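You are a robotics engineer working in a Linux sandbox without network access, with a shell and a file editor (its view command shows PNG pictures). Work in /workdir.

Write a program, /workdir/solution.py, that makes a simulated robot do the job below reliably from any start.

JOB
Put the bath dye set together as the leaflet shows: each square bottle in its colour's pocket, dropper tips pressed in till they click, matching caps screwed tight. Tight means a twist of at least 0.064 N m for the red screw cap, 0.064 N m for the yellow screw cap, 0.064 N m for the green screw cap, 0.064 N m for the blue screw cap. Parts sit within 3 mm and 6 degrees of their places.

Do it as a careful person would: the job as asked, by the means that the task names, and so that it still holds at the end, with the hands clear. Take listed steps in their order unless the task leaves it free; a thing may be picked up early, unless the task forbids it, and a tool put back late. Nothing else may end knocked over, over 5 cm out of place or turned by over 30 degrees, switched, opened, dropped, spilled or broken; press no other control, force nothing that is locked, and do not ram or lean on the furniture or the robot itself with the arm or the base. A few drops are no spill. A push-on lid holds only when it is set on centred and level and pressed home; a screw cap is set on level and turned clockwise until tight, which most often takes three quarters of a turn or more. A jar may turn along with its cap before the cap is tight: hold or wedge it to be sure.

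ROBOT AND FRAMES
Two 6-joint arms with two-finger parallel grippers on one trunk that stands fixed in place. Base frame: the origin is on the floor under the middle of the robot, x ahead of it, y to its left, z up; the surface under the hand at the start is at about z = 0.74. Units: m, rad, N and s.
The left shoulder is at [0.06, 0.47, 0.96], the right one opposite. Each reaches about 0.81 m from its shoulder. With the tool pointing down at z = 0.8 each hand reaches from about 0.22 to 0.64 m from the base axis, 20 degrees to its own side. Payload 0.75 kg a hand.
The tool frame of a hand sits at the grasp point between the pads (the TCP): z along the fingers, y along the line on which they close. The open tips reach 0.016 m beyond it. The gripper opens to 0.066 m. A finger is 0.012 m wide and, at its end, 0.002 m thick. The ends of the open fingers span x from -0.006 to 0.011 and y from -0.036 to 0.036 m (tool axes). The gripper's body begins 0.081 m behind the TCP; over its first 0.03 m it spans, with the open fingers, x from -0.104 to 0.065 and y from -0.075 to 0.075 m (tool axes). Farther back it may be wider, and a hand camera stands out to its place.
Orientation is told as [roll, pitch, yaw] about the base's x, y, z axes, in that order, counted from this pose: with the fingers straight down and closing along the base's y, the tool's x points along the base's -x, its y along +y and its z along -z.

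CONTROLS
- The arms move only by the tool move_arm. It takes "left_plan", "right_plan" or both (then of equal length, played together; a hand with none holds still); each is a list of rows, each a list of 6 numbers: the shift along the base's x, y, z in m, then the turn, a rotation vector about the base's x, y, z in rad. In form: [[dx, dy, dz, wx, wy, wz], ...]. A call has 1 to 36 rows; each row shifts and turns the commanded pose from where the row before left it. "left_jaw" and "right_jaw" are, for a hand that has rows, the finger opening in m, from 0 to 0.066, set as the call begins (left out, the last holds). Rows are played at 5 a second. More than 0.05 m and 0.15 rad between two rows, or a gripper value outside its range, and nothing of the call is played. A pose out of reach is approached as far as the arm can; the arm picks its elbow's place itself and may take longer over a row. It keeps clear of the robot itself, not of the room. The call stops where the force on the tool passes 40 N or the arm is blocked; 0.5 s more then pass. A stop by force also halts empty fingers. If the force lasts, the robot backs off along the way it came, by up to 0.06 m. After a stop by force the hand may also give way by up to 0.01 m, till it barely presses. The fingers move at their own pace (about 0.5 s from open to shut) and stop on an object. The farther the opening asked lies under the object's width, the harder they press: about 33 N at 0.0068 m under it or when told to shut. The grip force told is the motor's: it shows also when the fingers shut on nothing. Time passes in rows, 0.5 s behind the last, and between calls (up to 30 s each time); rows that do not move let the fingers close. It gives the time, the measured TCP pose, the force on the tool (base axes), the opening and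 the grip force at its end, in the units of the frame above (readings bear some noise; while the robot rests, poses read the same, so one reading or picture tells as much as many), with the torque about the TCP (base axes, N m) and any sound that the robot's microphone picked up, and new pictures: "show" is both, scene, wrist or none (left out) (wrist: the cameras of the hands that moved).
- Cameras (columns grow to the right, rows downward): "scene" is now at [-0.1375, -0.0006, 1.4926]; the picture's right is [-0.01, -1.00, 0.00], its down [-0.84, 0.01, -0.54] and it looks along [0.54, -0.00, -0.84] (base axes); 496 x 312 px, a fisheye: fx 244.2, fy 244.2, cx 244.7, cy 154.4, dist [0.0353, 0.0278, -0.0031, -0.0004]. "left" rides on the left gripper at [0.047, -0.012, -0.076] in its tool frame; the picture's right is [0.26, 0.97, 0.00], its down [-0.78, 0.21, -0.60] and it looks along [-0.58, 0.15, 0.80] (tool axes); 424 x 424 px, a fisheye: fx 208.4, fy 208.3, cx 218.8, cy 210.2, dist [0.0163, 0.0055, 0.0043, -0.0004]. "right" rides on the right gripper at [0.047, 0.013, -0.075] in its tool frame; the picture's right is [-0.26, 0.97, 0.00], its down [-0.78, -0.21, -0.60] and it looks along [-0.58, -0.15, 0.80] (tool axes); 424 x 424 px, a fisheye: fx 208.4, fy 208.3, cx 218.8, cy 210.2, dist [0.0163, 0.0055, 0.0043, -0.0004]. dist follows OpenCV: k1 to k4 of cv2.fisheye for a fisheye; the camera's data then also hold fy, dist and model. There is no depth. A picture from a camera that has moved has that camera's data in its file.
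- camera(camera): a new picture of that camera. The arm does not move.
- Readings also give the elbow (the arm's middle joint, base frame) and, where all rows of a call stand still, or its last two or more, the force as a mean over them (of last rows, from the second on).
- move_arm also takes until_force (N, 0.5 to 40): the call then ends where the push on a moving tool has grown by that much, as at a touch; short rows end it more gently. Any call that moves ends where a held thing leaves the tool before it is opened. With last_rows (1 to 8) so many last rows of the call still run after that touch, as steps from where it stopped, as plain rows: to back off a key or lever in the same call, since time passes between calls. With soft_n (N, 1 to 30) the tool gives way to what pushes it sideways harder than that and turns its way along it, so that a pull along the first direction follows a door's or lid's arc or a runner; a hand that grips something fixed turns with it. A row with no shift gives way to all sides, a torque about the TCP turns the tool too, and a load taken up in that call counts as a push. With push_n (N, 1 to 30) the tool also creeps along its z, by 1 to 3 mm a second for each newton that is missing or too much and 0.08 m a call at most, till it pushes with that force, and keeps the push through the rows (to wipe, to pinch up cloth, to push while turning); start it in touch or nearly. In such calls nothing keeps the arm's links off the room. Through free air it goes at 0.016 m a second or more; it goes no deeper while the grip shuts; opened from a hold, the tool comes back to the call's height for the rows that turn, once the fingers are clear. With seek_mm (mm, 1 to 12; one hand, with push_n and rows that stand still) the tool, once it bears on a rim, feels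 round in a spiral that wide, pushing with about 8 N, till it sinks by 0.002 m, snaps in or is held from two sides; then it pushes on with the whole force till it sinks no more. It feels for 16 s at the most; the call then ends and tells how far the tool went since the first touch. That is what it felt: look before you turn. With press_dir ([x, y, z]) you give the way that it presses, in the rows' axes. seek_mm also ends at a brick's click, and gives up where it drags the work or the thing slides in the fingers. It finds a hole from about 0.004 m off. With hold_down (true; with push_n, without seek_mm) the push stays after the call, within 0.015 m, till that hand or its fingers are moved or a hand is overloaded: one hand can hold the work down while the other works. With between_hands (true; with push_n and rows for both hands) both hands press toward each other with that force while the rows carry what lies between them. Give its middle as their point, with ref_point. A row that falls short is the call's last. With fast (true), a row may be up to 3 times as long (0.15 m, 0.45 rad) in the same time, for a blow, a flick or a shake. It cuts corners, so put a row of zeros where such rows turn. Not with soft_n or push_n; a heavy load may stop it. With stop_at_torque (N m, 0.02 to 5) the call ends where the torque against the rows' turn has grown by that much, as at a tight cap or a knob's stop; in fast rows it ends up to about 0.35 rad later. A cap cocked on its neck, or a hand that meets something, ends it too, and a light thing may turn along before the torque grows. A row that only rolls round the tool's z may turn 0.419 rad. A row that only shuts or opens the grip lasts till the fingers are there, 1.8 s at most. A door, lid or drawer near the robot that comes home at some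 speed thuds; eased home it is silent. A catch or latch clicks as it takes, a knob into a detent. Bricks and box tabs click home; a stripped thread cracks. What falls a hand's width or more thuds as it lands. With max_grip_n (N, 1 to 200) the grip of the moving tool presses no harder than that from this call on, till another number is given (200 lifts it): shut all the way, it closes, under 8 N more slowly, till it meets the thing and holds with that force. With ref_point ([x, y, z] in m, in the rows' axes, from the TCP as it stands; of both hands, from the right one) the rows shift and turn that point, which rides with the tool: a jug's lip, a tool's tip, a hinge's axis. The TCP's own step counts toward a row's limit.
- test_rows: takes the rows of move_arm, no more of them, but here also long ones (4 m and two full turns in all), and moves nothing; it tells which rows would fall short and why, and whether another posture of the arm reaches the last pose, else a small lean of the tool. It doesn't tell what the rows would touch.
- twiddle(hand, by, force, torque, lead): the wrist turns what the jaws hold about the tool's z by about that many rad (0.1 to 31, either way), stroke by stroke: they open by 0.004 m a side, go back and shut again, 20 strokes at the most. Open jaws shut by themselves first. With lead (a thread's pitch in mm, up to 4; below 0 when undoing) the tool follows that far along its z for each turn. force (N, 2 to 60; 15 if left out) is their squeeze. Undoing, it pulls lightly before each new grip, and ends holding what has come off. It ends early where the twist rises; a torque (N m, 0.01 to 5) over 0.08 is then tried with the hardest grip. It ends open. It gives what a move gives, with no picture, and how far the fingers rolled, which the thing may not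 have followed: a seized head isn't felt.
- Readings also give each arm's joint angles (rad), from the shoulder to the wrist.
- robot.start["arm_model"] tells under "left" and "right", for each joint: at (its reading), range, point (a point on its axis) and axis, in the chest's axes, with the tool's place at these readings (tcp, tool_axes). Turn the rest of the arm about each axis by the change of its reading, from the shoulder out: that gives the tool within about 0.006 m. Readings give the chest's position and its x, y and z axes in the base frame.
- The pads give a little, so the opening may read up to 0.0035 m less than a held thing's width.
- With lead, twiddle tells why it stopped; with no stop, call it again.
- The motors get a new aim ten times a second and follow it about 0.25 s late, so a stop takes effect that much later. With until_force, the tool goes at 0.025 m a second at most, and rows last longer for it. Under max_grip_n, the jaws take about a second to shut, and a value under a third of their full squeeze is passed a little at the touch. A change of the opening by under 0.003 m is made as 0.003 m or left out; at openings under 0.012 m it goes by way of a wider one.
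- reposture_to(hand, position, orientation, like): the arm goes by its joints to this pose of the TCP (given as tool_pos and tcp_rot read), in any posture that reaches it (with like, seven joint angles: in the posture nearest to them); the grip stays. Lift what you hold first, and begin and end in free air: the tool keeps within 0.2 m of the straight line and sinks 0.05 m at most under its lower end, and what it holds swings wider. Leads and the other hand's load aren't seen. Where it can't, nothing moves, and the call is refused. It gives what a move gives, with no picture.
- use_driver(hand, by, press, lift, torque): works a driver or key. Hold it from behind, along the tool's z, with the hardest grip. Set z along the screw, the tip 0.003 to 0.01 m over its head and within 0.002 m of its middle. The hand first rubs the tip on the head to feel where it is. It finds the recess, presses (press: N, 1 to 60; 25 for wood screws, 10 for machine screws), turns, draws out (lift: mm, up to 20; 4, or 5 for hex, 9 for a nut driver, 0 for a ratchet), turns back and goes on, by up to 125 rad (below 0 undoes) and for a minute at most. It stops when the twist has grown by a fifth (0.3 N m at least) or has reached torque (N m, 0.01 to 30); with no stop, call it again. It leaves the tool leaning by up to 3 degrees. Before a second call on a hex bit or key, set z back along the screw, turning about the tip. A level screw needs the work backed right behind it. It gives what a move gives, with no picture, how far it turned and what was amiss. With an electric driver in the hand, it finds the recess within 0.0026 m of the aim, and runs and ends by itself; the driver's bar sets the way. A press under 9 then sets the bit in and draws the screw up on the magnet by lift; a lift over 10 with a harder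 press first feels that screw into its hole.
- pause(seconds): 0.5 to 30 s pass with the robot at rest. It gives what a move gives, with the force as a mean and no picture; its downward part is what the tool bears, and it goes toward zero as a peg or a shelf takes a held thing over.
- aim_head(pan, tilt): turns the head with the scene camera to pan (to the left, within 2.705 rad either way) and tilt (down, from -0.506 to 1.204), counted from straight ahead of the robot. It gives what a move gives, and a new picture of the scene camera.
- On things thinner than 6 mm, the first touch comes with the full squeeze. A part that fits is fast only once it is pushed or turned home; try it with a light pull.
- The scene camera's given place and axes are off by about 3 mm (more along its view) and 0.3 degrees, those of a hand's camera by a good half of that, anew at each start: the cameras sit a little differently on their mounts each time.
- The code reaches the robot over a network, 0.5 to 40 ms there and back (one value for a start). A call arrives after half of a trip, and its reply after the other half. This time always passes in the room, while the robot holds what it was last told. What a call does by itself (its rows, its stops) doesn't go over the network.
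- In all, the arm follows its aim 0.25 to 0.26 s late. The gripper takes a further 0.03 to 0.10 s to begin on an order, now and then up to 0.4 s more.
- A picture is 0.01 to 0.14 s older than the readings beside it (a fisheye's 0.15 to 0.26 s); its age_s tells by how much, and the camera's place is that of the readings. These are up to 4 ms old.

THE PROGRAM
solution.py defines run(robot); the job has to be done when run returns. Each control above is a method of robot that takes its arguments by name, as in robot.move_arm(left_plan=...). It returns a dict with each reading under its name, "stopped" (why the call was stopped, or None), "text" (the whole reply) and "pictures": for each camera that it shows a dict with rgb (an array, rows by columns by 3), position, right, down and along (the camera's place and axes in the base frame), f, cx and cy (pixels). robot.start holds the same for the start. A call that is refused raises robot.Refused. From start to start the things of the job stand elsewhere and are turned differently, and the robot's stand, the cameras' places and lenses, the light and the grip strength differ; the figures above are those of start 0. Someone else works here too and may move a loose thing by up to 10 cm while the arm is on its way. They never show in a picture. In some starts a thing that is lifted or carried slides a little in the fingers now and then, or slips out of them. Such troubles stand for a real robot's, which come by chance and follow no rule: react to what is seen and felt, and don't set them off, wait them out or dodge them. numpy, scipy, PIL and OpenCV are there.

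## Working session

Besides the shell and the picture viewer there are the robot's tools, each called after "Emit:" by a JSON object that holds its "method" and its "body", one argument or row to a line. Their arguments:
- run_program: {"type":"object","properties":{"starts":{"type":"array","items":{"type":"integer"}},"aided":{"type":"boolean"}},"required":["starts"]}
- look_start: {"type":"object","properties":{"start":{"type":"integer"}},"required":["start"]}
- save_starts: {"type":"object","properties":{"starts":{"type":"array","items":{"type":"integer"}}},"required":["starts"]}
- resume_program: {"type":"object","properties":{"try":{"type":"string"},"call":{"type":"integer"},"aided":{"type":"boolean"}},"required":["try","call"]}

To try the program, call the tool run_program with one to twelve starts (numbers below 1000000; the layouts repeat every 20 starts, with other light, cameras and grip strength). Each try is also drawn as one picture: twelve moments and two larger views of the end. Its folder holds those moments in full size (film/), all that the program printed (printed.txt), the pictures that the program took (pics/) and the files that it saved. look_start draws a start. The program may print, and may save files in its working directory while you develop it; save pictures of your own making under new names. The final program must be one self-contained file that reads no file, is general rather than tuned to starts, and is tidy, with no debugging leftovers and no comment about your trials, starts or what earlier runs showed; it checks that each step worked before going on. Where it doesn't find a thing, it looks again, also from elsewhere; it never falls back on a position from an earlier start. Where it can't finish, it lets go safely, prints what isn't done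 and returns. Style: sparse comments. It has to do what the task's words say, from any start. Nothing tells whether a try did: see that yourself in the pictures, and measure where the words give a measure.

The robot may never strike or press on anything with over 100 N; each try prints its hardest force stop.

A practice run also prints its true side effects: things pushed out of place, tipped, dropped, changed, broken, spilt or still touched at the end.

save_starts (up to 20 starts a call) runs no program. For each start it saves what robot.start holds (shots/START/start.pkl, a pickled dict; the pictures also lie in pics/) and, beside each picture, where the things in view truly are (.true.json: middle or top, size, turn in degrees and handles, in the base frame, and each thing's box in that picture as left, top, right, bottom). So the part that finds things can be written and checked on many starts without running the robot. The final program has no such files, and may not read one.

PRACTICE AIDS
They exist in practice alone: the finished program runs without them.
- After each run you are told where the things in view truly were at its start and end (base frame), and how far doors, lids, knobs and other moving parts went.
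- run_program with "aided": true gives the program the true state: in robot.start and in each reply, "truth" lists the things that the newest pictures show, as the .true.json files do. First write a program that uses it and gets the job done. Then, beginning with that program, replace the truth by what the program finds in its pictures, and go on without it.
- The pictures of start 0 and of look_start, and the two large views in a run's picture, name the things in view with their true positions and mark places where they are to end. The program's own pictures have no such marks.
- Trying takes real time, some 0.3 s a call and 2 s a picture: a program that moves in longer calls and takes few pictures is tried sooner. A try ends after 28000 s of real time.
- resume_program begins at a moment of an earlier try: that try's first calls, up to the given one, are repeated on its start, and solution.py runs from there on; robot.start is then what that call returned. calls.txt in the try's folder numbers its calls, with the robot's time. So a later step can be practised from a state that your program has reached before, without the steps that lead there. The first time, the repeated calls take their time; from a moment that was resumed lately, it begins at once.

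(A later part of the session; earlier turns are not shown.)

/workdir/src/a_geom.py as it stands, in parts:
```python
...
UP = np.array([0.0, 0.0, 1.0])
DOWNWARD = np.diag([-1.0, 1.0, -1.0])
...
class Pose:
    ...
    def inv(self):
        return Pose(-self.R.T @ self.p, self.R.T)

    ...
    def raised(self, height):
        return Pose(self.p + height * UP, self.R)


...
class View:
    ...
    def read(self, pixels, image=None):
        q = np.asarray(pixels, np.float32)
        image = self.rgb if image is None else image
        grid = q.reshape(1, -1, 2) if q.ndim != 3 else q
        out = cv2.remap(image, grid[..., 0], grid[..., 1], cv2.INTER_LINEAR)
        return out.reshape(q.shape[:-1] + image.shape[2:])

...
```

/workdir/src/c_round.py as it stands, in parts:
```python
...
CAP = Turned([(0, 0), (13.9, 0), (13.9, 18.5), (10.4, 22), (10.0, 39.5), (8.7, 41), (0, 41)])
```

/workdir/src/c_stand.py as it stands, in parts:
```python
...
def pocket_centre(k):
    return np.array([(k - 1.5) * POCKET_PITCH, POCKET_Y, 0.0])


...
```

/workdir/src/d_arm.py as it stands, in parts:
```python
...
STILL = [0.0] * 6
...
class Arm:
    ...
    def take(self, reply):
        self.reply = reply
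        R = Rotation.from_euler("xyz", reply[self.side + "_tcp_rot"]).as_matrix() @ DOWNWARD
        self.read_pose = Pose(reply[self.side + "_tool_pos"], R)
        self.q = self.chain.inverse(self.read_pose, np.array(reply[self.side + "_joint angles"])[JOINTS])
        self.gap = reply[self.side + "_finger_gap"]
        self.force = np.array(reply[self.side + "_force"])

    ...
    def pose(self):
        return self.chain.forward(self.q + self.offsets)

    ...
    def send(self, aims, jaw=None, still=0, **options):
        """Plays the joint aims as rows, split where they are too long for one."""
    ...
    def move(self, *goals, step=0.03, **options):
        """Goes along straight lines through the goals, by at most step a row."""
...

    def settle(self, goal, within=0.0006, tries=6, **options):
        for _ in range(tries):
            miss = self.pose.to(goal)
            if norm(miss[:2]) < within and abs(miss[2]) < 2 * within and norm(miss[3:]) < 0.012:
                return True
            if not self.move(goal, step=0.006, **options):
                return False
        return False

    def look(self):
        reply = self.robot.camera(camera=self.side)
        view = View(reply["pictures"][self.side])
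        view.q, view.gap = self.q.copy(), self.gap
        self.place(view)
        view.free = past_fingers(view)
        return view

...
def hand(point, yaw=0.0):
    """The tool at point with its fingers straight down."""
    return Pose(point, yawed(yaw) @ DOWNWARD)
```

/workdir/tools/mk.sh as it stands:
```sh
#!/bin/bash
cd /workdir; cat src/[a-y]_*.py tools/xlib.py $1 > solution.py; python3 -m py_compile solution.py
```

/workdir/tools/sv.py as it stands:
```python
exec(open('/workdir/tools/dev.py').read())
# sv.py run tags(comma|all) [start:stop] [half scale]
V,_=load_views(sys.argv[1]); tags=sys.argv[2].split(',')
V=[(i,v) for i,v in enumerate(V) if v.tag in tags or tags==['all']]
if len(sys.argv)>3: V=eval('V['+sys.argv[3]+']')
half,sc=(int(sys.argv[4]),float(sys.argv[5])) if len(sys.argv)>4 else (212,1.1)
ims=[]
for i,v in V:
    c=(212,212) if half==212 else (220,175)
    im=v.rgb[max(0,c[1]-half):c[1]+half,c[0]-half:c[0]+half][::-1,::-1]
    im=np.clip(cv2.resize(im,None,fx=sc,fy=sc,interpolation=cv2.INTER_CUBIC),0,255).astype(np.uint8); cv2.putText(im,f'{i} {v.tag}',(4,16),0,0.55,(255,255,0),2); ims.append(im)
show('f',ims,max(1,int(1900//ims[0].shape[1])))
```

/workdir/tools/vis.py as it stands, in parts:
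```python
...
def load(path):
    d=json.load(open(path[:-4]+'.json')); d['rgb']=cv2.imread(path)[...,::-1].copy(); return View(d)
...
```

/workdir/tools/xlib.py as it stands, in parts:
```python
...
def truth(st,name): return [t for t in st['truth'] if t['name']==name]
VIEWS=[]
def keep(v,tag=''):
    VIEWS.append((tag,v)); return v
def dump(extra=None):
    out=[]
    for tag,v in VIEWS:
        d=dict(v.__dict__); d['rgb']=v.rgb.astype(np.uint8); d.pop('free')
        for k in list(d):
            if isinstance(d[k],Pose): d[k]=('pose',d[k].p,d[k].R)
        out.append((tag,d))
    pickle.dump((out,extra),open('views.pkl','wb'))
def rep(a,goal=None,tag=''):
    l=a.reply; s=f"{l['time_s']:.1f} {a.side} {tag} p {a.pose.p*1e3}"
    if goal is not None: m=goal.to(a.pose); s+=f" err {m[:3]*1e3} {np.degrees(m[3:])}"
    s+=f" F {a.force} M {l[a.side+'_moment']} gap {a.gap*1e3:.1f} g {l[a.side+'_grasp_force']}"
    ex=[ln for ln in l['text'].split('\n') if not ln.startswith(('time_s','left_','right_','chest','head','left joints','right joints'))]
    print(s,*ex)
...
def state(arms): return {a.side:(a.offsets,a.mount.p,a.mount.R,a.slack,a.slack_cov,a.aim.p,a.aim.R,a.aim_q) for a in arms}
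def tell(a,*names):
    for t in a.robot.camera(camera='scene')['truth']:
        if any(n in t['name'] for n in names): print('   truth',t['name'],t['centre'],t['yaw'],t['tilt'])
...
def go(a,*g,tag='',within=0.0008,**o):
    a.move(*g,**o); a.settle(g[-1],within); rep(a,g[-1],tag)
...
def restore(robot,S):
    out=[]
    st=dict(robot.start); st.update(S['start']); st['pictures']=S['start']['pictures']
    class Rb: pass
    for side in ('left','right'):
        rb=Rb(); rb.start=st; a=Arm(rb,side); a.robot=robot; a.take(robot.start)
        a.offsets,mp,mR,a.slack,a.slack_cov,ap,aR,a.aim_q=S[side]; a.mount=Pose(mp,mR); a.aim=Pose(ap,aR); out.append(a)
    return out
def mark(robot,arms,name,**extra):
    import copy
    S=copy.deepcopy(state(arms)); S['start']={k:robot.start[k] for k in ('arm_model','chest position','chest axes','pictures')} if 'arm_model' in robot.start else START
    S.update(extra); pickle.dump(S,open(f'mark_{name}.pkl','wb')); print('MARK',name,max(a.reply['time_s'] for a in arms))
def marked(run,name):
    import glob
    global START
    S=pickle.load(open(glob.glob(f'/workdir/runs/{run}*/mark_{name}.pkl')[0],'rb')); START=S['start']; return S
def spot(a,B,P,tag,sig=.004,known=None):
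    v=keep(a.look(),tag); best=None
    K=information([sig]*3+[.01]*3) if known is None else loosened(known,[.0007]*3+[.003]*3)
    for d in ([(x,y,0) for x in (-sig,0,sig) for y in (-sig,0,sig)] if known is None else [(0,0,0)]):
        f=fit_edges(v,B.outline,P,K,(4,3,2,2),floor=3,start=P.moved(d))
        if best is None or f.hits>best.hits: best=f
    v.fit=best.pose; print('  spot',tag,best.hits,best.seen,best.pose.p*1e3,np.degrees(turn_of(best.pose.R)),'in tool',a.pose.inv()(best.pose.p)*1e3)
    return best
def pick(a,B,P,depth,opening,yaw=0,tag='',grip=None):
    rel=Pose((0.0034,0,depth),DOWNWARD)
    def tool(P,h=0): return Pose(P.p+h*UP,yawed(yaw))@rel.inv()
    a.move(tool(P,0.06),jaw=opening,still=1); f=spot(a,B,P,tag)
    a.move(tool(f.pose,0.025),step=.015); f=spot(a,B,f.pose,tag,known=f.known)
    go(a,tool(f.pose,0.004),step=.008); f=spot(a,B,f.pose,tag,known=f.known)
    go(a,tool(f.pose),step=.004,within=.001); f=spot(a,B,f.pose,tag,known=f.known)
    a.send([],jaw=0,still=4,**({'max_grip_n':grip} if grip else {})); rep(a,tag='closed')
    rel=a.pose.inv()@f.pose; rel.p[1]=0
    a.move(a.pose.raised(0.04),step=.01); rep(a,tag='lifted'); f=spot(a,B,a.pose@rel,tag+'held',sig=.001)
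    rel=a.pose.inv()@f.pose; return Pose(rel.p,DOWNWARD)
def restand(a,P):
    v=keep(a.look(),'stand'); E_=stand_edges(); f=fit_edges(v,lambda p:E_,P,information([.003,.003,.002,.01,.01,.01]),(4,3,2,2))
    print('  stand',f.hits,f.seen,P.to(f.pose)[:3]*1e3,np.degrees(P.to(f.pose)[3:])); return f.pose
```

View /workdir/view/f.png

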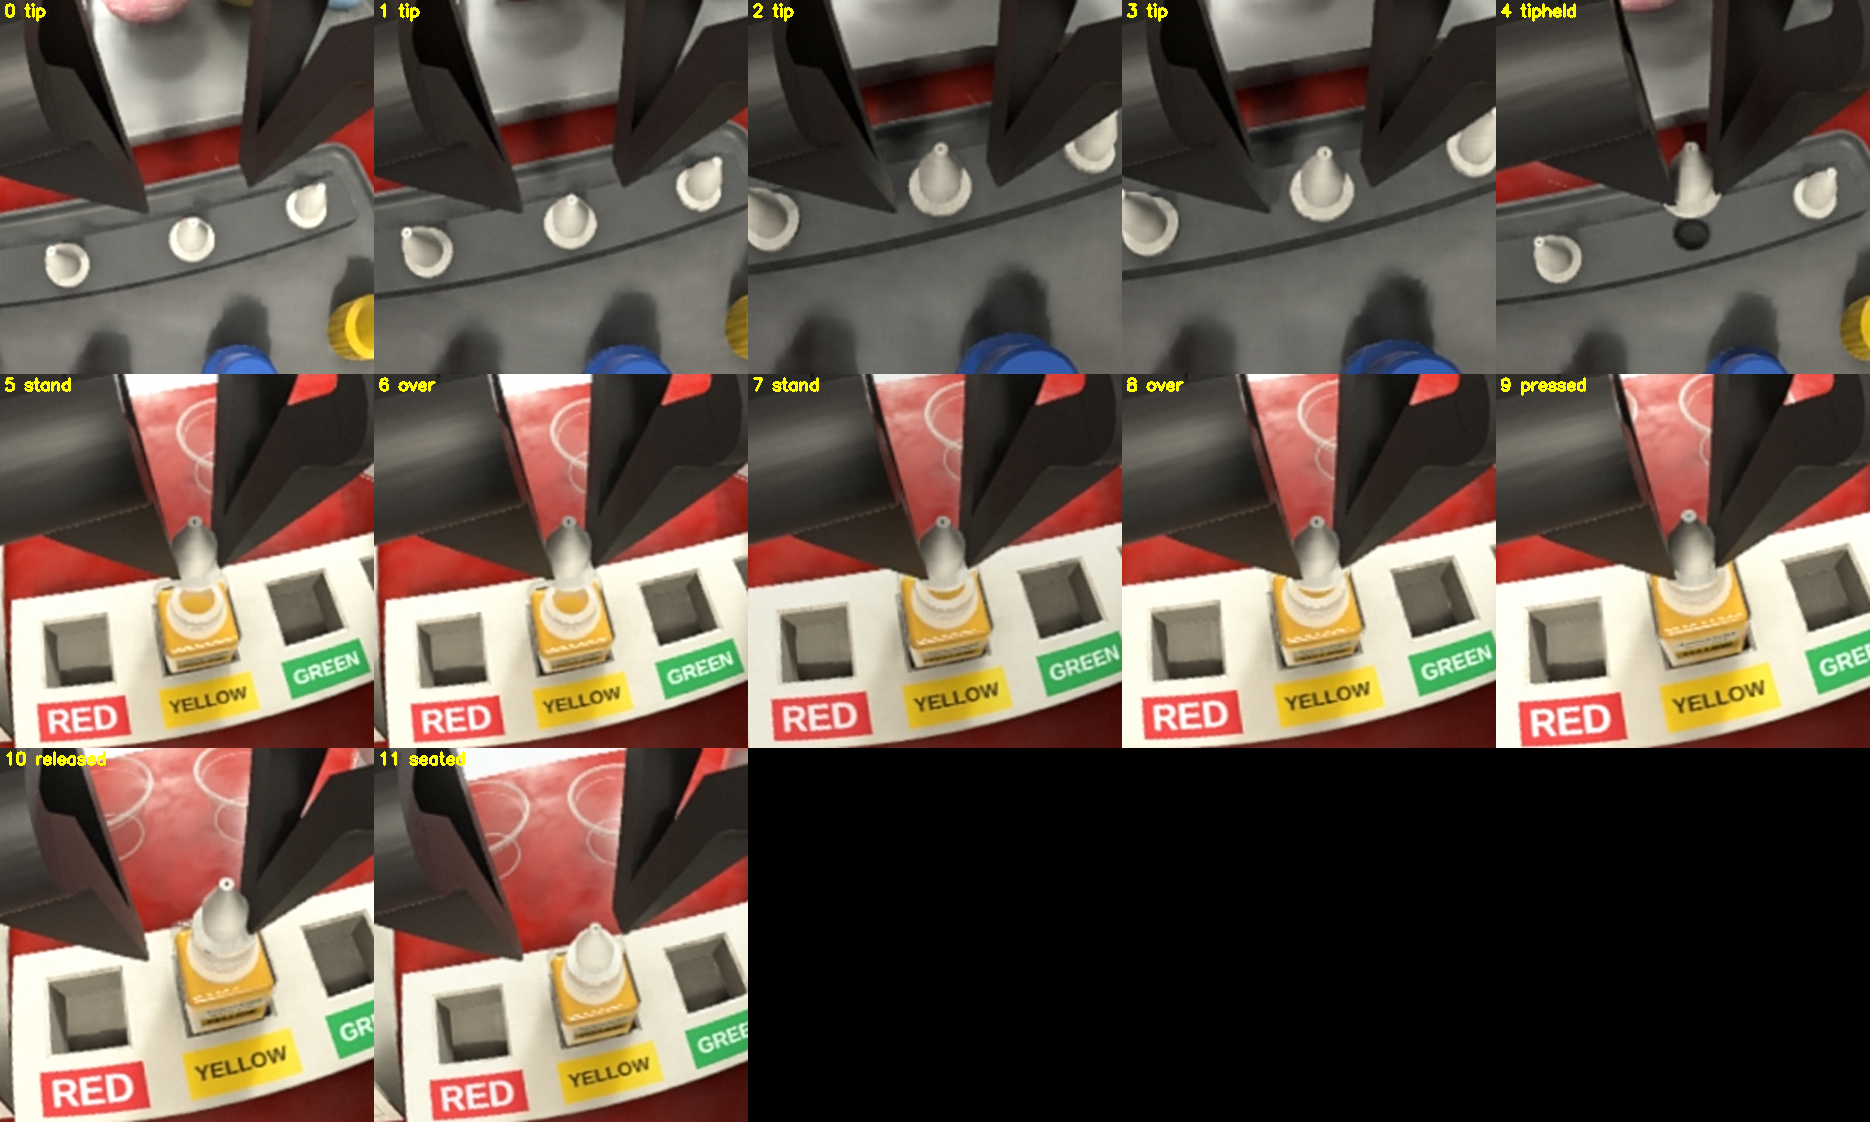

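```bash
cd /workdir; tail -3 runs/012_start7/calls.txt; python3 - <<'E'
s=open('src/d_arm.py').read()
s=s.replace('''    def settle(self''','''    def relax(self, **options):
        """Takes the push off the tool and leaves it where it is."""
        return self.send([self.q - self.slack[:, 0]], **options)

    def settle(self''')
open('src/d_arm.py','w').write(s)
s=open('tools/xlib.py').read()
s=s.replace("def pick(a,B,P,depth,opening,yaw=0,tag='',grip=None):\n    rel=Pose((0.0034,0,depth),DOWNWARD)","def pick(a,B,P,depth,opening,yaw=0,tag='',grip=None,x=0.0034):\n    rel=Pose((x,0,depth),DOWNWARD)")
open('tools/xlib.py','w').write(s)
E
cat > tools/e8.py <<'E'
def run(robot):
    S=marked('012','c'); L,R=restore(robot,S); cur=Pose(*S['cur'])
    try:
        a=R; a.move(a.pose.raised(0.05),hand([0.28,-0.1,0.92]),hand([0.28,-0.44,0.9]))
        rel=pick(a,CAP,Pose([.273,-.445,.746]),0.040,0.04,tag='cap',x=0.0005)
        a.move(hand([0.28,-0.44,0.93]),hand([0.3,-0.05,0.93]))
        def tool(h): return Pose(cur(pocket_centre(1)+(0.040+h)*UP))@rel.inv()
        go(a,tool(0.05)); cur=restand(a,cur); spot(a,CAP,a.pose@rel,'over',sig=.001)
        go(a,tool(0.03),step=.005); cur=restand(a,cur)
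        go(a,tool(0.018),step=.005); cur=restand(a,cur)
        mark(robot,[L,R],'d',cur=(cur.p,cur.R),rel=(rel.p,rel.R))
        for h in np.arange(0.015,-0.01,-0.002):
            a.move(tool(h),learn=False); rep(a,tool(0),f'down {h:.3f}')
            if a.force[2]>10: break
        keep(a.look(),'set'); tell(a,'yellow s','stand')
        a.relax(); rep(a)
        mark(robot,[L,R],'e',cur=(cur.p,cur.R),rel=(rel.p,rel.R))
        for by in (0.5,1.0,2.0,3.0,6.0):
            a.take(robot.twiddle(hand='right',by=by,force=15,torque=0.075,lead=3)); rep(a,tool(0),f'tw {by}'); print(a.reply['right_joint angles']); keep(a.look(),'tw'); tell(a,'yellow s','stand')
    finally: dump((state([L,R])))
E
tools/mk.sh tools/e8.py
```

```text
161 148.9 s move_arm
162 149.0 s camera
163 149.4 s camera
```

Emit:
{"method": "resume_program", "body": {
  "try": "012_start7",
  "call": 163,
  "aided": true
}}

```text
start 7: the program crashed; ended at 149 s after 0 calls; force stops 0; side effects: none; picture: runs/013_start7/film.png
truly, at the start (base frame, m): dye stand middle [0.331, -0.03, 0.757], turned -94.0 degrees; red stock bottle middle [0.222, 0.261, 0.782], turned -85.0 degrees; yellow stock bottle middle [0.217, 0.393, 0.782], turned -93.0 degrees; green stock bottle middle [0.225, 0.195, 0.782], turned -84.0 degrees; blue stock bottle middle [0.22, 0.327, 0.782], turned -90.0 degrees; dropper tip middle [0.334, -0.273, 0.764], turned -90.0 degrees; red screw cap middle [0.271, -0.327, 0.764], turned -90.0 degrees; dropper tip middle [0.334, -0.329, 0.764], turned -90.0 degrees; yellow screw cap middle [0.27, -0.447, 0.764], turned -90.0 degrees; dropper tip middle [0.334, -0.385, 0.764], turned -90.0 degrees; green screw cap middle [0.271, -0.267, 0.764], turned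 -90.0 degrees; dropper tip middle [0.333, -0.441, 0.764], turned -90.0 degrees; blue screw cap middle [0.271, -0.387, 0.764], turned -90.0 degrees; spare cup middle [0.465, -0.06, 0.763], turned -90.0 degrees; spare cup middle [0.48, 0.04, 0.763], turned -90.0 degrees; measuring jug middle [0.465, -0.225, 0.812], turned -90.0 degrees
truly, at the end (base frame, m): dye stand middle [0.331, -0.03, 0.757], turned -94.0 degrees; red stock bottle middle [0.222, 0.261, 0.782], turned -85.0 degrees; yellow stock bottle middle [0.342, 0.001, 0.788], turned -93.0 degrees; green stock bottle middle [0.225, 0.195, 0.782], turned -84.0 degrees; blue stock bottle middle [0.22, 0.327, 0.782], turned -90.0 degrees; dropper tip middle [0.334, -0.272, 0.764], turned -90.0 degrees; red screw cap middle [0.271, -0.326, 0.764], turned -90.0 degrees; dropper tip middle [0.334, -0.328, 0.764], turned -90.0 degrees; yellow screw cap middle [0.27, -0.446, 0.764], turned -90.0 degrees; dropper tip middle [0.342, 0.001, 0.834], turned -90.0 degrees; green screw cap middle [0.271, -0.266, 0.764], turned -90.0 degrees; dropper tip middle [0.333, -0.44, 0.764], turned -90.0 degrees; blue screw cap middle [0.271, -0.386, 0.764], turned -90.0 degrees; spare cup middle [0.465, -0.06, 0.763], turned -90.0 degrees; spare cup middle [0.48, 0.04, 0.763], turned -90.0 degrees; dye set leaflet middle [0.399, 0.329, 0.873], turned -89.0 degrees
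Traceback (most recent call last):
  File "solution.py", line 690, in run
    S=marked('012','c'); L,R=restore(robot,S); cur=Pose(*S['cur'])
                             ~~~~~~~^^^^^^^^^
  File "solution.py", line 656, in restore
    rb=Rb(); rb.start=st; a=Arm(rb,side); a.robot=robot; a.take(robot.start)
                            ~~~^^^^^^^^^
  File "solution.py", line 433, in __init__
    self.mount = self.read_pose.inv() @ View(start["pictures"][side]).cam
                                             ~~~~~~~~~~~~~~~~~^^^^^^
KeyError: 'left'
```

```bash
cd /workdir; python3 - <<'E'
s=open('tools/xlib.py').read()
s=s.replace("if 'arm_model' in robot.start else START","if START is None else START").replace("VIEWS=[]","VIEWS=[]; START=None")
open('tools/xlib.py','w').write(s)
import pickle
a=pickle.load(open('runs/010_start7/mark_a.pkl','rb'))
for n in 'bc':
    f=f'runs/012_start7/mark_{n}.pkl'; b=pickle.load(open(f,'rb')); b['start']=a['start']; pickle.dump(b,open(f,'wb'))
E
tools/mk.sh tools/e8.py
```

```text
(no output)
```

Emit:
{"method": "resume_program", "body": {
  "try": "012_start7",
  "call": 163,
  "aided": true
}}

```text
start 7: the program ran to its end; ended at 307 s after 68 calls; force stops 0; side effects: none; picture: runs/014_start7/film.png
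truly, at the start (base frame, m): dye stand middle [0.331, -0.03, 0.757], turned -94.0 degrees; red stock bottle middle [0.222, 0.261, 0.782], turned -85.0 degrees; yellow stock bottle middle [0.217, 0.393, 0.782], turned -93.0 degrees; green stock bottle middle [0.225, 0.195, 0.782], turned -84.0 degrees; blue stock bottle middle [0.22, 0.327, 0.782], turned -90.0 degrees; dropper tip middle [0.334, -0.273, 0.764], turned -90.0 degrees; red screw cap middle [0.271, -0.327, 0.764], turned -90.0 degrees; dropper tip middle [0.334, -0.329, 0.764], turned -90.0 degrees; yellow screw cap middle [0.27, -0.447, 0.764], turned -90.0 degrees; dropper tip middle [0.334, -0.385, 0.764], turned -90.0 degrees; green screw cap middle [0.271, -0.267, 0.764], turned -90.0 degrees; dropper tip middle [0.333, -0.441, 0.764], turned -90.0 degrees; blue screw cap middle [0.271, -0.387, 0.764], turned -90.0 degrees; spare cup middle [0.465, -0.06, 0.763], turned -90.0 degrees; spare cup middle [0.48, 0.04, 0.763], turned -90.0 degrees; measuring jug middle [0.465, -0.225, 0.812], turned -90.0 degrees
truly, at the end (base frame, m): dye stand middle [0.331, -0.03, 0.757], turned -94.0 degrees; red stock bottle middle [0.222, 0.261, 0.782], turned -85.0 degrees; yellow stock bottle middle [0.342, 0.0, 0.788], turned -93.0 degrees; green stock bottle middle [0.225, 0.195, 0.782], turned -84.0 degrees; blue stock bottle middle [0.22, 0.327, 0.782], turned -90.0 degrees; red screw cap middle [0.271, -0.326, 0.764], turned -90.0 degrees; yellow screw cap middle [0.342, 0.0, 0.833], turned -76.0 degrees; dropper tip middle [0.342, 0.0, 0.834], turned -90.0 degrees; green screw cap middle [0.271, -0.266, 0.764], turned -90.0 degrees; blue screw cap middle [0.271, -0.386, 0.764], turned -90.0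 degrees; spare cup middle [0.465, -0.06, 0.763], turned -90.0 degrees; spare cup middle [0.48, 0.04, 0.763], turned -90.0 degrees; dye set leaflet middle [0.399, 0.329, 0.873], turned -89.0 degrees; bottle tray middle [0.221, 0.294, 0.745], turned -88.0 degrees; measuring jug middle [0.465, -0.225, 0.812], turned -90.0 degrees; stir stick middle [0.54, 0.16, 0.741], turned 70.0 degrees
 25.1 g 24.6
194.8 right down 0.003 p [338.87   0.86 858.76] err [0.54 0.37 7.21] [ 0.14 -0.11  0.33] F [2.6 2.4 7.9] M [-0.18, 0.08, -0.01] gap 25.0 g 23.5
195.7 right down 0.001 p [340.46   1.28 858.49] err [2.13 0.79 6.94] [ 0.32 -0.44  0.33] F [ 4.7  3.6 10.7] M [-0.3, 0.12, 0.04] gap 25.0 g 24.6
   truth dye stand [0.331, -0.03, 0.757] -94.0 0
   truth yellow stock bottle [0.341, 0.001, 0.788] -93.0 0
   truth yellow screw cap [0.341, 0.001, 0.839] -90.0 0
196.6 right  p [340.76   1.38 858.49] F [3.7 5.9 2.3] M [-0.13, 0.13, -0.03] gap 25.0 g 23.8
MARK e 196.6
201.4 right tw 0.5 p [341.06   1.09 858.4 ] err [2.73 0.6  6.85] [  0.5   -0.45 -28.08] F [2.5 4.2 0.1] M [-0.07, 0.07, -0.01] gap 39.2 g 0.1 fingers rolled: 0.506 strokes: 1
[1.023, 0.791, 0.0, 1.025, 0.016, 1.328, 1.487]
   truth dye stand [0.331, -0.03, 0.757] -94.0 0
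   truth yellow stock bottle [0.341, 0.0, 0.788] -96.0 0
   truth yellow screw cap [0.341, 0.0, 0.839] -118.0 0
207.8 right tw 1.0 p [340.76   1.08 858.9 ] err [2.43 0.6  7.34] [  0.65  -0.11 -85.26] F [-1.8 -2.5 -0.9] M [0.11, -0.08, 0.02] gap 39.2 g 0.1 fingers rolled: 0.995 strokes: 1
[1.023, 0.789, 0.0, 1.025, 0.017, 1.33, 2.484]
   truth dye stand [0.331, -0.03, 0.757] -94.0 0
   truth yellow stock bottle [0.341, 0.0, 0.788] -96.0 0
   truth yellow screw cap [0.341, 0.0, 0.839] -175.0 0
228.9 right tw 2.0 p [340.45   1.79 860.62] err [2.12 1.3  9.06] [  0.72  -0.34 -78.68] F [-3.7 -6.3 -1.7] M [0.09, -0.11, -0.02] gap 39.5 g 0.1 fingers rolled: 2.007 strokes: 2
[1.025, 0.789, 0.0, 1.019, 0.016, 1.335, 2.372]
   truth dye stand [0.331, -0.03, 0.757] -94.0 0
   truth yellow stock bottle [0.342, 0.001, 0.788] -94.0 0
   truth yellow screw cap [0.342, 0.001, 0.838] 75.0 0
257.1 right tw 3.0 p [342.24   2.32 860.16] err [3.91 1.83 8.6 ] [  1.31  -0.52 -98.67] F [-3.  -5.4 -0.4] M [0.14, -0.06, 0.03] gap 55.8 g 0.1 fingers rolled: 3.002 strokes: 3
[1.025, 0.791, 0.0, 1.019, 0.007, 1.328, 2.723]
   truth dye stand [0.331, -0.03, 0.757] -94.0 0
   truth yellow stock bottle [0.341, 0.0, 0.788] -96.0 0
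   truth yellow screw cap [0.341, 0.0, 0.836] -100.0 0
306.8 right tw 6.0 p [341.75   1.54 855.76] err [3.42 1.06 4.2 ] [  0.92  -0.97 -46.63] F [-0.8  0.1  0.2] M [0.09, -0.03, 0.0] gap 38.2 g 0.1 fingers rolled: 5.986 strokes: 4
[1.025, 0.791, 0.0, 1.035, 0.007, 1.312, 1.815]
   truth dye stand [0.331, -0.03, 0.757] -94.0 0
   truth yellow stock bottle [0.342, 0.0, 0.788] -93.0 0
   truth yellow screw cap [0.342, 0.0, 0.833] -76.0 0
```

```bash
cd /workdir; cat runs/014_start7/printed.txt | cut -c1-200 | head -32; grep -n twiddle runs/014_start7/calls.txt | head -2; python3 tools/sv.py 014 all "0:20" 110 1.7
```

```text
  spot cap 122 156 [ 273.68 -446.07  745.44] [ 0.   -0.27 -0.  ] in tool [  0.53  -0.45 101.79]
  spot cap 93 155 [ 273.54 -445.61  743.24] [-0.03 -0.12 -0.  ] in tool [ 1.05  0.66 65.89]
163.3 right  p [ 277.31 -445.21  788.64] err [3.27 0.4  1.4 ] [-0.13 -0.45 -0.07] F [ 4.   0.7 -3.9] M [-0.01, 0.02, 0.04] gap 39.9 g 0.0
  spot cap 126 156 [ 274.64 -445.63  745.14] [-0.25 -0.18 -0.  ] in tool [ 3.01 -0.32 43.48]
165.9 right  p [ 274.52 -444.98  784.08] err [-0.62  0.64 -1.05] [-0.06 -0.04  0.22] F [ 1.6 -0.6  2.9] M [-0.01, 0.0, -0.03] gap 39.9 g 0.0
  spot cap 53 155 [ 274.62 -445.21  745.1 ] [-0.21 -0.14 -0.  ] in tool [-0.07 -0.19 38.98]
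167.5 right closed p [ 273.32 -445.2   783.06] F [-0.3 -1.6  4.2] M [0.06, -0.11, -0.03] gap 25.1 g 23.3
169.3 right lifted p [ 272.41 -445.7   821.89] F [-1.   0.7 -4.1] M [0.05, -0.13, -0.01] gap 25.1 g 23.5
  spot capheld 82 93 [ 273.25 -445.78  784.02] [-0.47 -0.09  0.11] in tool [-0.95  0.01 37.87]
180.0 right  p [341.82   1.22 904.7 ] err [1.87 1.41 3.32] [ 0.52 -0.12  0.06] F [-1.1 -2.2 -2.9] M [0.01, -0.04, 0.01] gap 25.1 g 24.1
  stand 332 528 [2.98 4.3  2.49] [ 0.22 -0.34 -0.15]
  spot over 75 91 [342.81   1.44 867.09] [ 0.4  -0.11  0.06] in tool [-0.91 -0.12 37.61]
184.3 right  p [342.11   4.32 882.67] err [-0.33  0.63 -1.37] [ 0.12  0.16 -0.  ] F [ 5.6 10.2 -0.3] M [-0.06, 0.09, 0.03] gap 25.1 g 23.5
  stand 441 518 [-2.81 -3.27 -1.68] [-0.01  0.22  0.02]
189.3 right  p [339.47   0.8  870.17] err [-0.35  0.38 -0.14] [ 0.19 -0.11  0.12] F [2.1 3.4 1.8] M [-0.08, 0.11, 0.0] gap 25.1 g 24.1
  stand 419 509 [-1.29 -0.04 -0.65] [-0.18  0.02  0.17]
MARK d 189.3
190.2 right down 0.015 p [338.68  -0.18 865.97] err [ 0.35 -0.67 14.41] [ 0.14 -0.11  0.14] F [2.1 4.7 2. ] M [-0.1, 0.07, 0.04] gap 25.1 g 23.5
190.9 right down 0.013 p [338.18  -0.08 865.66] err [-0.15 -0.57 14.11] [ 0.02 -0.06  0.08] F [-2.3 -5.5  0.1] M [0.19, -0.03, -0.02] gap 25.1 g 24.1
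191.8 right down 0.011 p [338.96   1.33 865.69] err [ 0.63  0.85 14.13] [ 0.32 -0.33  0.08] F [-1.7 -2.9  0.9] M [-0.04, 0.07, -0.02] gap 25.1 g 24.0
192.5 right down 0.009 p [339.48  -0.07 863.07] err [ 1.15 -0.55 11.51] [ 0.31 -0.1  -0.08] F [0.7 2.7 1.7] M [-0.12, 0.02, 0.02] gap 25.1 g 23.6
193.2 right down 0.007 p [339.58   0.16 859.47] err [ 1.25 -0.33  7.92] [ 0.03 -0.23 -0.07] F [-5.4 -7.8  0.3] M [0.02, 0.02, 0.0] gap 25.1 g 23.9
194.0 right down 0.005 p [338.87   0.86 858.86] err [0.54 0.37 7.31] [ 0.14 -0.11  0.21] F [0.3 0.2 0.9] M [0.12, -0.09, -0.01] gap 25.1 g 24.6
194.8 right down 0.003 p [338.87   0.86 858.76] err [0.54 0.37 7.21] [ 0.14 -0.11  0.33] F [2.6 2.4 7.9] M [-0.18, 0.08, -0.01] gap 25.0 g 23.5
195.7 right down 0.001 p [340.46   1.28 858.49] err [2.13 0.79 6.94] [ 0.32 -0.44  0.33] F [ 4.7  3.6 10.7] M [-0.3, 0.12, 0.04] gap 25.0 g 24.6
   truth dye stand [0.331, -0.03, 0.757] -94.0 0
   truth yellow stock bottle [0.341, 0.001, 0.788] -93.0 0
   truth yellow screw cap [0.341, 0.001, 0.839] -90.0 0
196.6 right  p [340.76   1.38 858.49] F [3.7 5.9 2.3] M [-0.13, 0.13, -0.03] gap 25.0 g 23.8
MARK e 196.6
201.4 right tw 0.5 p [341.06   1.09 858.4 ] err [2.73 0.6  6.85] [  0.5   -0.45 -28.08] F [2.5 4.2 0.1] M [-0.07, 0.07, -0.01] gap 39.2 g 0.1 fingers rolled: 0.506 strokes: 1
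[1.023, 0.791, 0.0, 1.025, 0.016, 1.328, 1.487]
217:217 201.4 s twiddle
220:220 207.8 s twiddle
```

View /workdir/view/f.png

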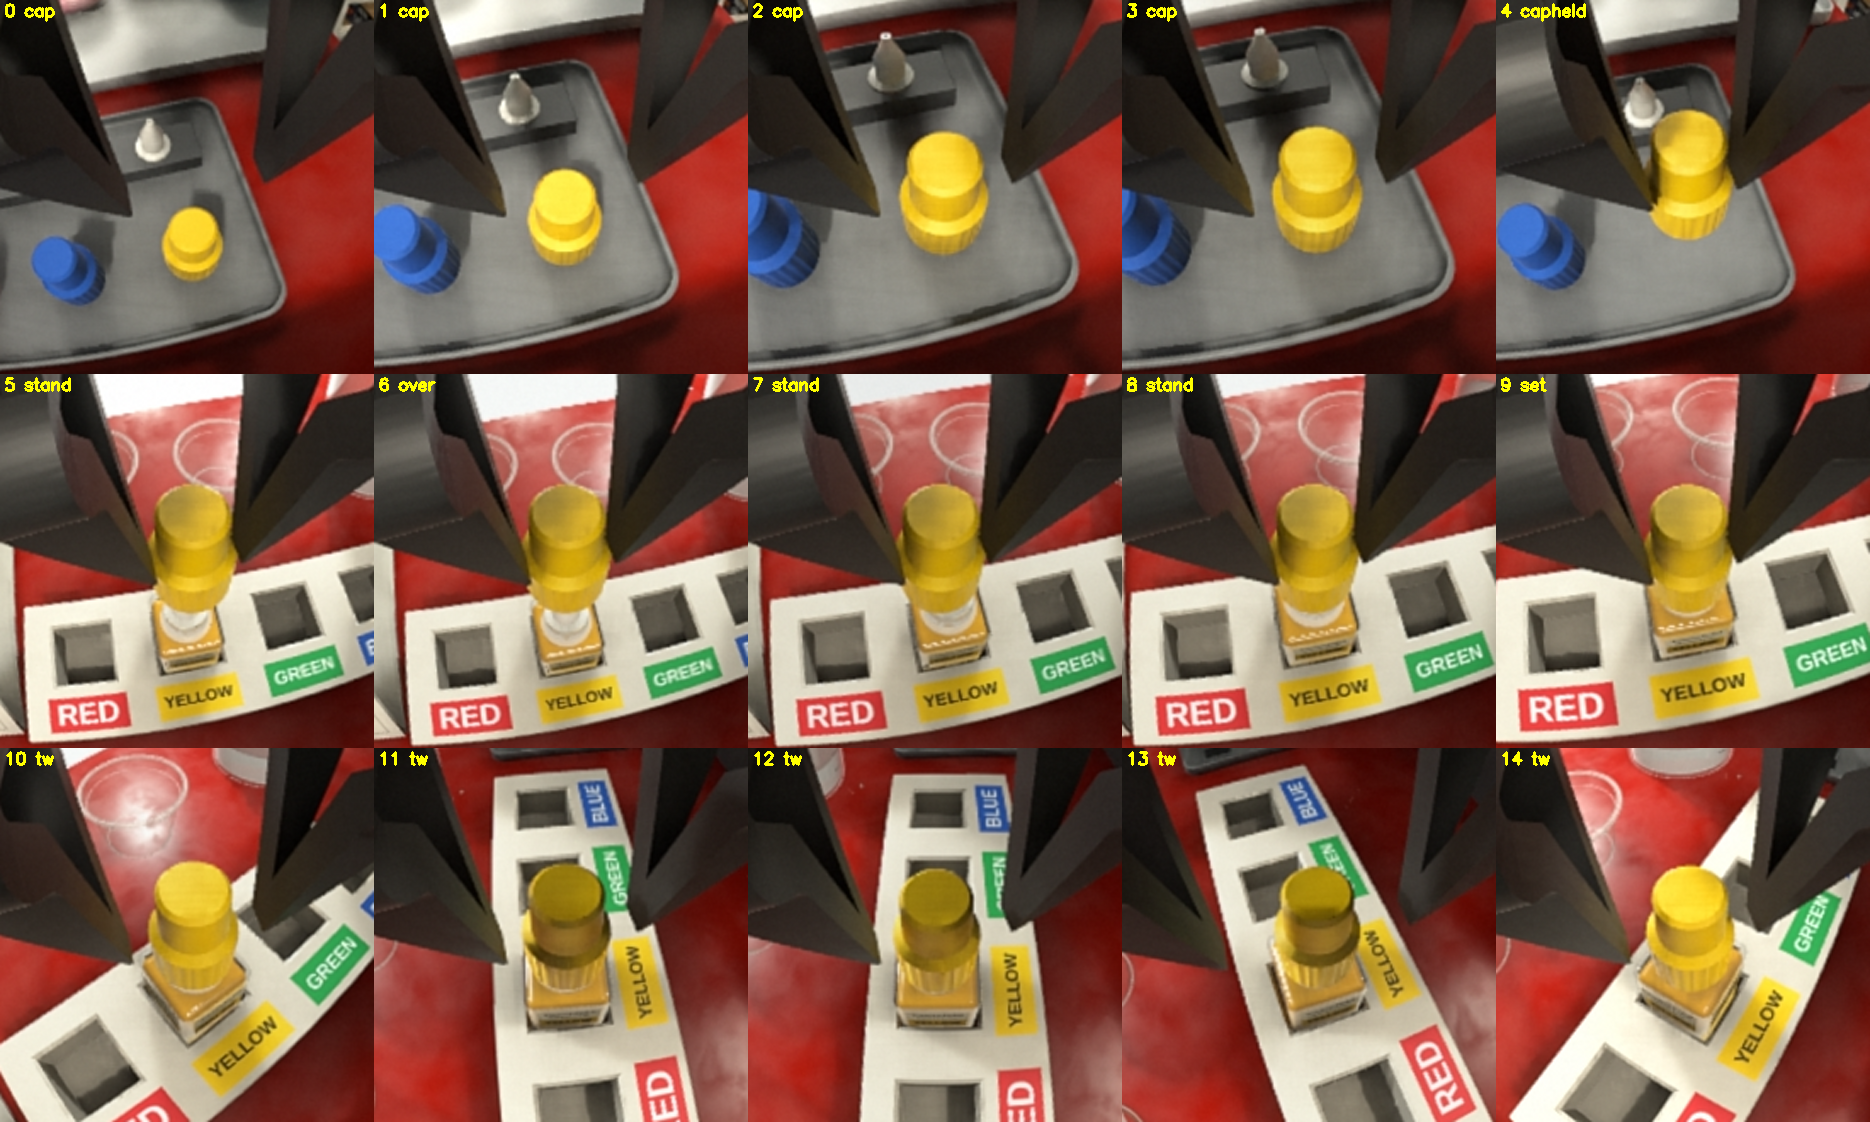

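```bash
cd /workdir; tail -4 runs/014_start7/calls.txt; sed -n 200,218p runs/014_start7/calls.txt; cat > tools/e8.py <<'E'
def run(robot):
    S=marked('014','e'); L,R=restore(robot,S); cur=Pose(*S['cur']); a=R
    def j6(): return a.reply['right_joint angles'][6]
    try:
        for by in (0.9,0.9,0.9,0.9):
            a.take(robot.move_arm(right_plan=[[0,0,0,0,0,(j6()-1.0)/5]]*5)); rep(a,tag='back')
            a.take(robot.twiddle(hand='right',by=by,force=15,torque=0.075,lead=3)); rep(a,None,f'tw {by}'); print(j6()); tell(a,'yellow s','stand')
            if 'tw' in a.reply['text'] or 'tight' in a.reply['text']: break
        a.take(robot.move_arm(right_plan=[[0,0,0,0,0,(j6()-1.0)/5]]*5)); rep(a,tag='back')
        a.take(robot.move_arm(right_plan=[STILL]*4,right_jaw=0)); rep(a,tag='shut')
        for i in range(24):
            a.take(robot.move_arm(right_plan=[[0,0,0,0,0,-0.02],STILL,STILL,STILL])); rep(a,tag=f'{i} {j6()}')
            if i%4==3: tell(a,'yellow s','stand')
    finally: dump((state([L,R])))
E
tools/mk.sh tools/e8.py
```

```text
228 257.2 s camera
229 306.8 s twiddle
230 306.9 s camera
231 306.9 s camera
200 186.3 s move_arm
201 187.0 s move_arm
202 187.8 s move_arm
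203 188.5 s move_arm
204 189.3 s move_arm
205 189.3 s camera
206 190.2 s move_arm
207 190.9 s move_arm
208 191.8 s move_arm
209 192.5 s move_arm
210 193.2 s move_arm
211 194.0 s move_arm
212 194.8 s move_arm
213 195.7 s move_arm
214 195.8 s camera
215 195.8 s camera
216 196.6 s move_arm
217 201.4 s twiddle
218 201.4 s camera
```

Emit:
{"method": "resume_program", "body": {
  "try": "014_start7",
  "call": 231,
  "aided": true
}}

```text
start 7: the program ran to its end; ended at 357 s after 35 calls; force stops 0; side effects: stock yellow cap is still touched; picture: runs/015_start7/film.png
truly, at the start (base frame, m): dye stand middle [0.331, -0.03, 0.757], turned -94.0 degrees; red stock bottle middle [0.222, 0.261, 0.782], turned -85.0 degrees; yellow stock bottle middle [0.217, 0.393, 0.782], turned -93.0 degrees; green stock bottle middle [0.225, 0.195, 0.782], turned -84.0 degrees; blue stock bottle middle [0.22, 0.327, 0.782], turned -90.0 degrees; dropper tip middle [0.334, -0.273, 0.764], turned -90.0 degrees; red screw cap middle [0.271, -0.327, 0.764], turned -90.0 degrees; dropper tip middle [0.334, -0.329, 0.764], turned -90.0 degrees; yellow screw cap middle [0.27, -0.447, 0.764], turned -90.0 degrees; dropper tip middle [0.334, -0.385, 0.764], turned -90.0 degrees; green screw cap middle [0.271, -0.267, 0.764], turned -90.0 degrees; dropper tip middle [0.333, -0.441, 0.764], turned -90.0 degrees; blue screw cap middle [0.271, -0.387, 0.764], turned -90.0 degrees; spare cup middle [0.465, -0.06, 0.763], turned -90.0 degrees; spare cup middle [0.48, 0.04, 0.763], turned -90.0 degrees; measuring jug middle [0.465, -0.225, 0.812], turned -90.0 degrees
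truly, at the end (base frame, m): dye stand middle [0.331, -0.03, 0.757], turned -94.0 degrees; red stock bottle middle [0.222, 0.261, 0.782], turned -85.0 degrees; yellow stock bottle middle [0.341, 0.0, 0.788], turned -97.0 degrees; green stock bottle middle [0.225, 0.195, 0.782], turned -84.0 degrees; blue stock bottle middle [0.22, 0.327, 0.782], turned -90.0 degrees; red screw cap middle [0.271, -0.326, 0.764], turned -90.0 degrees; yellow screw cap middle [0.341, 0.001, 0.833], turned -94.0 degrees; dropper tip middle [0.341, 0.001, 0.834], turned -93.0 degrees; green screw cap middle [0.271, -0.266, 0.764], turned -90.0 degrees; blue screw cap middle [0.271, -0.386, 0.764], turned -90.0 degrees; spare cup middle [0.465, -0.06, 0.763], turned -90.0 degrees; dye set leaflet middle [0.399, 0.329, 0.873], turned -89.0 degrees; bottle tray middle [0.221, 0.294, 0.745], turned -88.0 degrees; measuring jug middle [0.465, -0.225, 0.812], turned -90.0 degrees; stir stick middle [0.54, 0.16, 0.741], turned 70.0 degrees; cap tray middle [0.299, -0.356, 0.748], turned -90.0 degrees
[-3.4 -5.9  0.2] M [0.16, -0.04, 0.04] gap 19.2 g 24.0
   truth dye stand [0.331, -0.03, 0.757] -94.0 0
   truth yellow stock bottle [0.341, 0.0, 0.788] -96.0 0
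   truth yellow screw cap [0.341, 0.001, 0.833] -84.0 0
336.2 right 8 1.169 p [340.35   2.28 866.02] F [2.  4.  9.4] M [-0.22, 0.14, 0.11] gap 19.2 g 24.0
337.7 right 9 1.189 p [340.35   2.29 866.13] F [-0.2  0.   5.3] M [-0.07, -0.01, 0.08] gap 19.1 g 23.6
339.1 right 10 1.206 p [340.45   2.38 866.02] F [ 0.1 -0.5  5.2] M [0.04, 0.05, 0.07] gap 19.1 g 24.1
340.4 right 11 1.216 p [340.45   2.28 866.01] F [0.3 2.3 6.6] M [-0.1, 0.03, 0.12] gap 19.1 g 24.1
   truth dye stand [0.331, -0.03, 0.757] -94.0 0
   truth yellow stock bottle [0.341, 0.001, 0.788] -97.0 1
   truth yellow screw cap [0.341, 0.001, 0.833] -85.0 1
341.8 right 12 1.243 p [340.45   2.29 866.03] F [-1.1  0.2  4.4] M [0.02, 0.1, 0.07] gap 19.1 g 23.6
343.1 right 13 1.265 p [340.25   2.09 866.13] F [-3.9 -6.6  0.2] M [0.24, -0.09, 0.07] gap 19.1 g 24.1
344.5 right 14 1.285 p [340.15   2.09 866.03] F [-5.  -6.4  0.6] M [0.22, -0.14, 0.09] gap 19.1 g 23.8
345.8 right 15 1.297 p [340.45   2.39 865.93] F [1.2 4.3 9. ] M [-0.23, 0.16, 0.11] gap 19.1 g 24.2
   truth dye stand [0.331, -0.03, 0.757] -94.0 0
   truth yellow stock bottle [0.341, 0.001, 0.788] -97.0 1
   truth yellow screw cap [0.341, 0.001, 0.833] -88.0 1
347.2 right 16 1.321 p [340.55   2.29 866.03] F [1.3 2.5 8.8] M [-0.27, 0.18, 0.12] gap 19.0 g 24.0
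348.6 right 17 1.347 p [340.35   2.29 866.03] F [-0.7 -0.6  5.3] M [0.01, 0.06, 0.15] gap 19.0 g 24.1
349.9 right 18 1.356 p [340.55   2.28 866.02] F [-1.7 -2.6  3.8] M [-0.06, -0.03, 0.13] gap 19.0 g 24.1
351.2 right 19 1.384 p [340.55   2.5  865.94] F [ 1.8  3.3 10.8] M [-0.34, 0.12, 0.12] gap 19.1 g 23.5
   truth dye stand [0.331, -0.03, 0.757] -94.0 0
   truth yellow stock bottle [0.341, 0.001, 0.788] -97.0 1
   truth yellow screw cap [0.341, 0.001, 0.833] -92.0 1
352.6 right 20 1.405 p [340.35   2.19 866.03] F [-3.  -4.5  1.1] M [0.14, -0.12, 0.12] gap 19.1 g 23.9
354.0 right 21 1.415 p [340.44   2.5  865.85] F [ 1.   4.8 11.1] M [-0.19, 0.12, 0.19] gap 19.1 g 24.4
355.3 right 22 1.442 p [340.25   2.   865.84] F [1.2 3.5 5. ] M [-0.06, 0.09, 0.22] gap 19.1 g 23.7
356.6 right 23 1.454 p [340.05   2.1  865.84] F [-0.1  0.4  4.9] M [-0.11, -0.05, 0.25] gap 19.1 g 24.2
   truth dye stand [0.331, -0.03, 0.757] -94.0 0
   truth yellow stock bottle [0.341, 0.0, 0.788] -97.0 0
   truth yellow screw cap [0.341, 0.001, 0.833] -94.0 0
```

```bash
cd /workdir; cat runs/015_start7/printed.txt | cut -c1-260 | head -32
```

```text
308.5 right back p [341.38   0.25 860.16] F [-5.2 -9.1 -0.4] M [0.05, -0.09, 0.01] gap 38.2 g 0.1
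320.9 right tw 0.9 p [341.67   0.55 860.66] F [-0.8 -1.5 -0.2] M [0.11, 0.01, -0.03] gap 34.3 g 0.1 fingers rolled: 0.209 strokes: 2 stopped: the twist at the wrist rose to the torque asked for
1.726
   truth dye stand [0.331, -0.03, 0.757] -94.0 0
   truth yellow stock bottle [0.341, 0.0, 0.788] -94.0 0
   truth yellow screw cap [0.341, 0.0, 0.833] -82.0 0
322.5 right back p [340.58   0.68 865.81] F [-5.1 -8.7 -0.1] M [0.06, -0.12, 0.01] gap 34.3 g 0.0
324.1 right shut p [340.78   0.67 865.8 ] F [-2.  -2.7  1.9] M [-0.06, -0.06, 0.01] gap 19.9 g 23.9
325.4 right 0 1.011 p [341.08   0.68 865.91] F [-2.4 -3.8  0.6] M [0.06, 0.02, 0.02] gap 19.9 g 24.2
326.7 right 1 1.021 p [340.88   0.87 865.8 ] F [-1.6 -3.1  1.9] M [-0.08, -0.01, 0.03] gap 19.8 g 24.3
328.1 right 2 1.049 p [340.67   1.07 865.8 ] F [-1.7 -3.3  1.9] M [-0.06, -0.05, 0.0] gap 19.6 g 24.1
329.4 right 3 1.073 p [340.17   1.37 866.01] F [2.1 4.1 7.5] M [-0.07, 0.1, 0.0] gap 19.5 g 24.1
   truth dye stand [0.331, -0.03, 0.757] -94.0 0
   truth yellow stock bottle [0.341, 0.0, 0.788] -95.0 0
   truth yellow screw cap [0.341, 0.0, 0.833] -83.0 0
330.8 right 4 1.08 p [340.07   1.47 865.99] F [1.  1.7 4.9] M [-0.1, 0.06, 0.01] gap 19.4 g 24.1
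332.1 right 5 1.11 p [340.56   1.97 865.91] F [1.5 4.1 9.7] M [-0.2, 0.08, 0.06] gap 19.2 g 23.9
333.5 right 6 1.131 p [340.36   2.08 866.02] F [-1.6 -1.   3.4] M [0.09, 0.01, 0.03] gap 19.2 g 24.0
334.8 right 7 1.152 p [340.06   1.77 866.11] F [-3.4 -5.9  0.2] M [0.16, -0.04, 0.04] gap 19.2 g 24.0
   truth dye stand [0.331, -0.03, 0.757] -94.0 0
   truth yellow stock bottle [0.341, 0.0, 0.788] -96.0 0
   truth yellow screw cap [0.341, 0.001, 0.833] -84.0 0
336.2 right 8 1.169 p [340.35   2.28 866.02] F [2.  4.  9.4] M [-0.22, 0.14, 0.11] gap 19.2 g 24.0
337.7 right 9 1.189 p [340.35   2.29 866.13] F [-0.2  0.   5.3] M [-0.07, -0.01, 0.08] gap 19.1 g 23.6
339.1 right 10 1.206 p [340.45   2.38 866.02] F [ 0.1 -0.5  5.2] M [0.04, 0.05, 0.07] gap 19.1 g 24.1
340.4 right 11 1.216 p [340.45   2.28 866.01] F [0.3 2.3 6.6] M [-0.1, 0.03, 0.12] gap 19.1 g 24.1
   truth dye stand [0.331, -0.03, 0.757] -94.0 0
   truth yellow stock bottle [0.341, 0.001, 0.788] -97.0 1
   truth yellow screw cap [0.341, 0.001, 0.833] -85.0 1
341.8 right 12 1.243 p [340.45   2.29 866.03] F [-1.1  0.2  4.4] M [0.02, 0.1, 0.07] gap 19.1 g 23.6
343.1 right 13 1.265 p [340.25   2.09 866.13] F [-3.9 -6.6  0.2] M [0.24, -0.09, 0.07] gap 19.1 g 24.1
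344.5 right 14 1.285 p [340.15   2.09 866.03] F [-5.  -6.4  0.6] M [0.22, -0.14, 0.09] gap 19.1 g 23.8
```

```bash
cd /workdir; tail -2 runs/015_start7/calls.txt; cat > tools/e8.py <<'E'
def run(robot):
    S=marked('014','e'); L,R=restore(robot,S); cur=Pose(*S['cur']); a=R
    def j6(): return a.reply['right_joint angles'][6]
    for i in range(3):
        a.take(robot.pause(seconds=2)); rep(a,tag='pause')
    for i in range(16):
        a.take(robot.move_arm(right_plan=[[0,0,0,0,0,-0.02],STILL,STILL,STILL])); rep(a,tag=f'{i} {j6()}')
        if i%4==3: tell(a,'yellow s','stand')
E
tools/mk.sh tools/e8.py
```

```text
265 356.6 s move_arm
266 356.7 s camera
```

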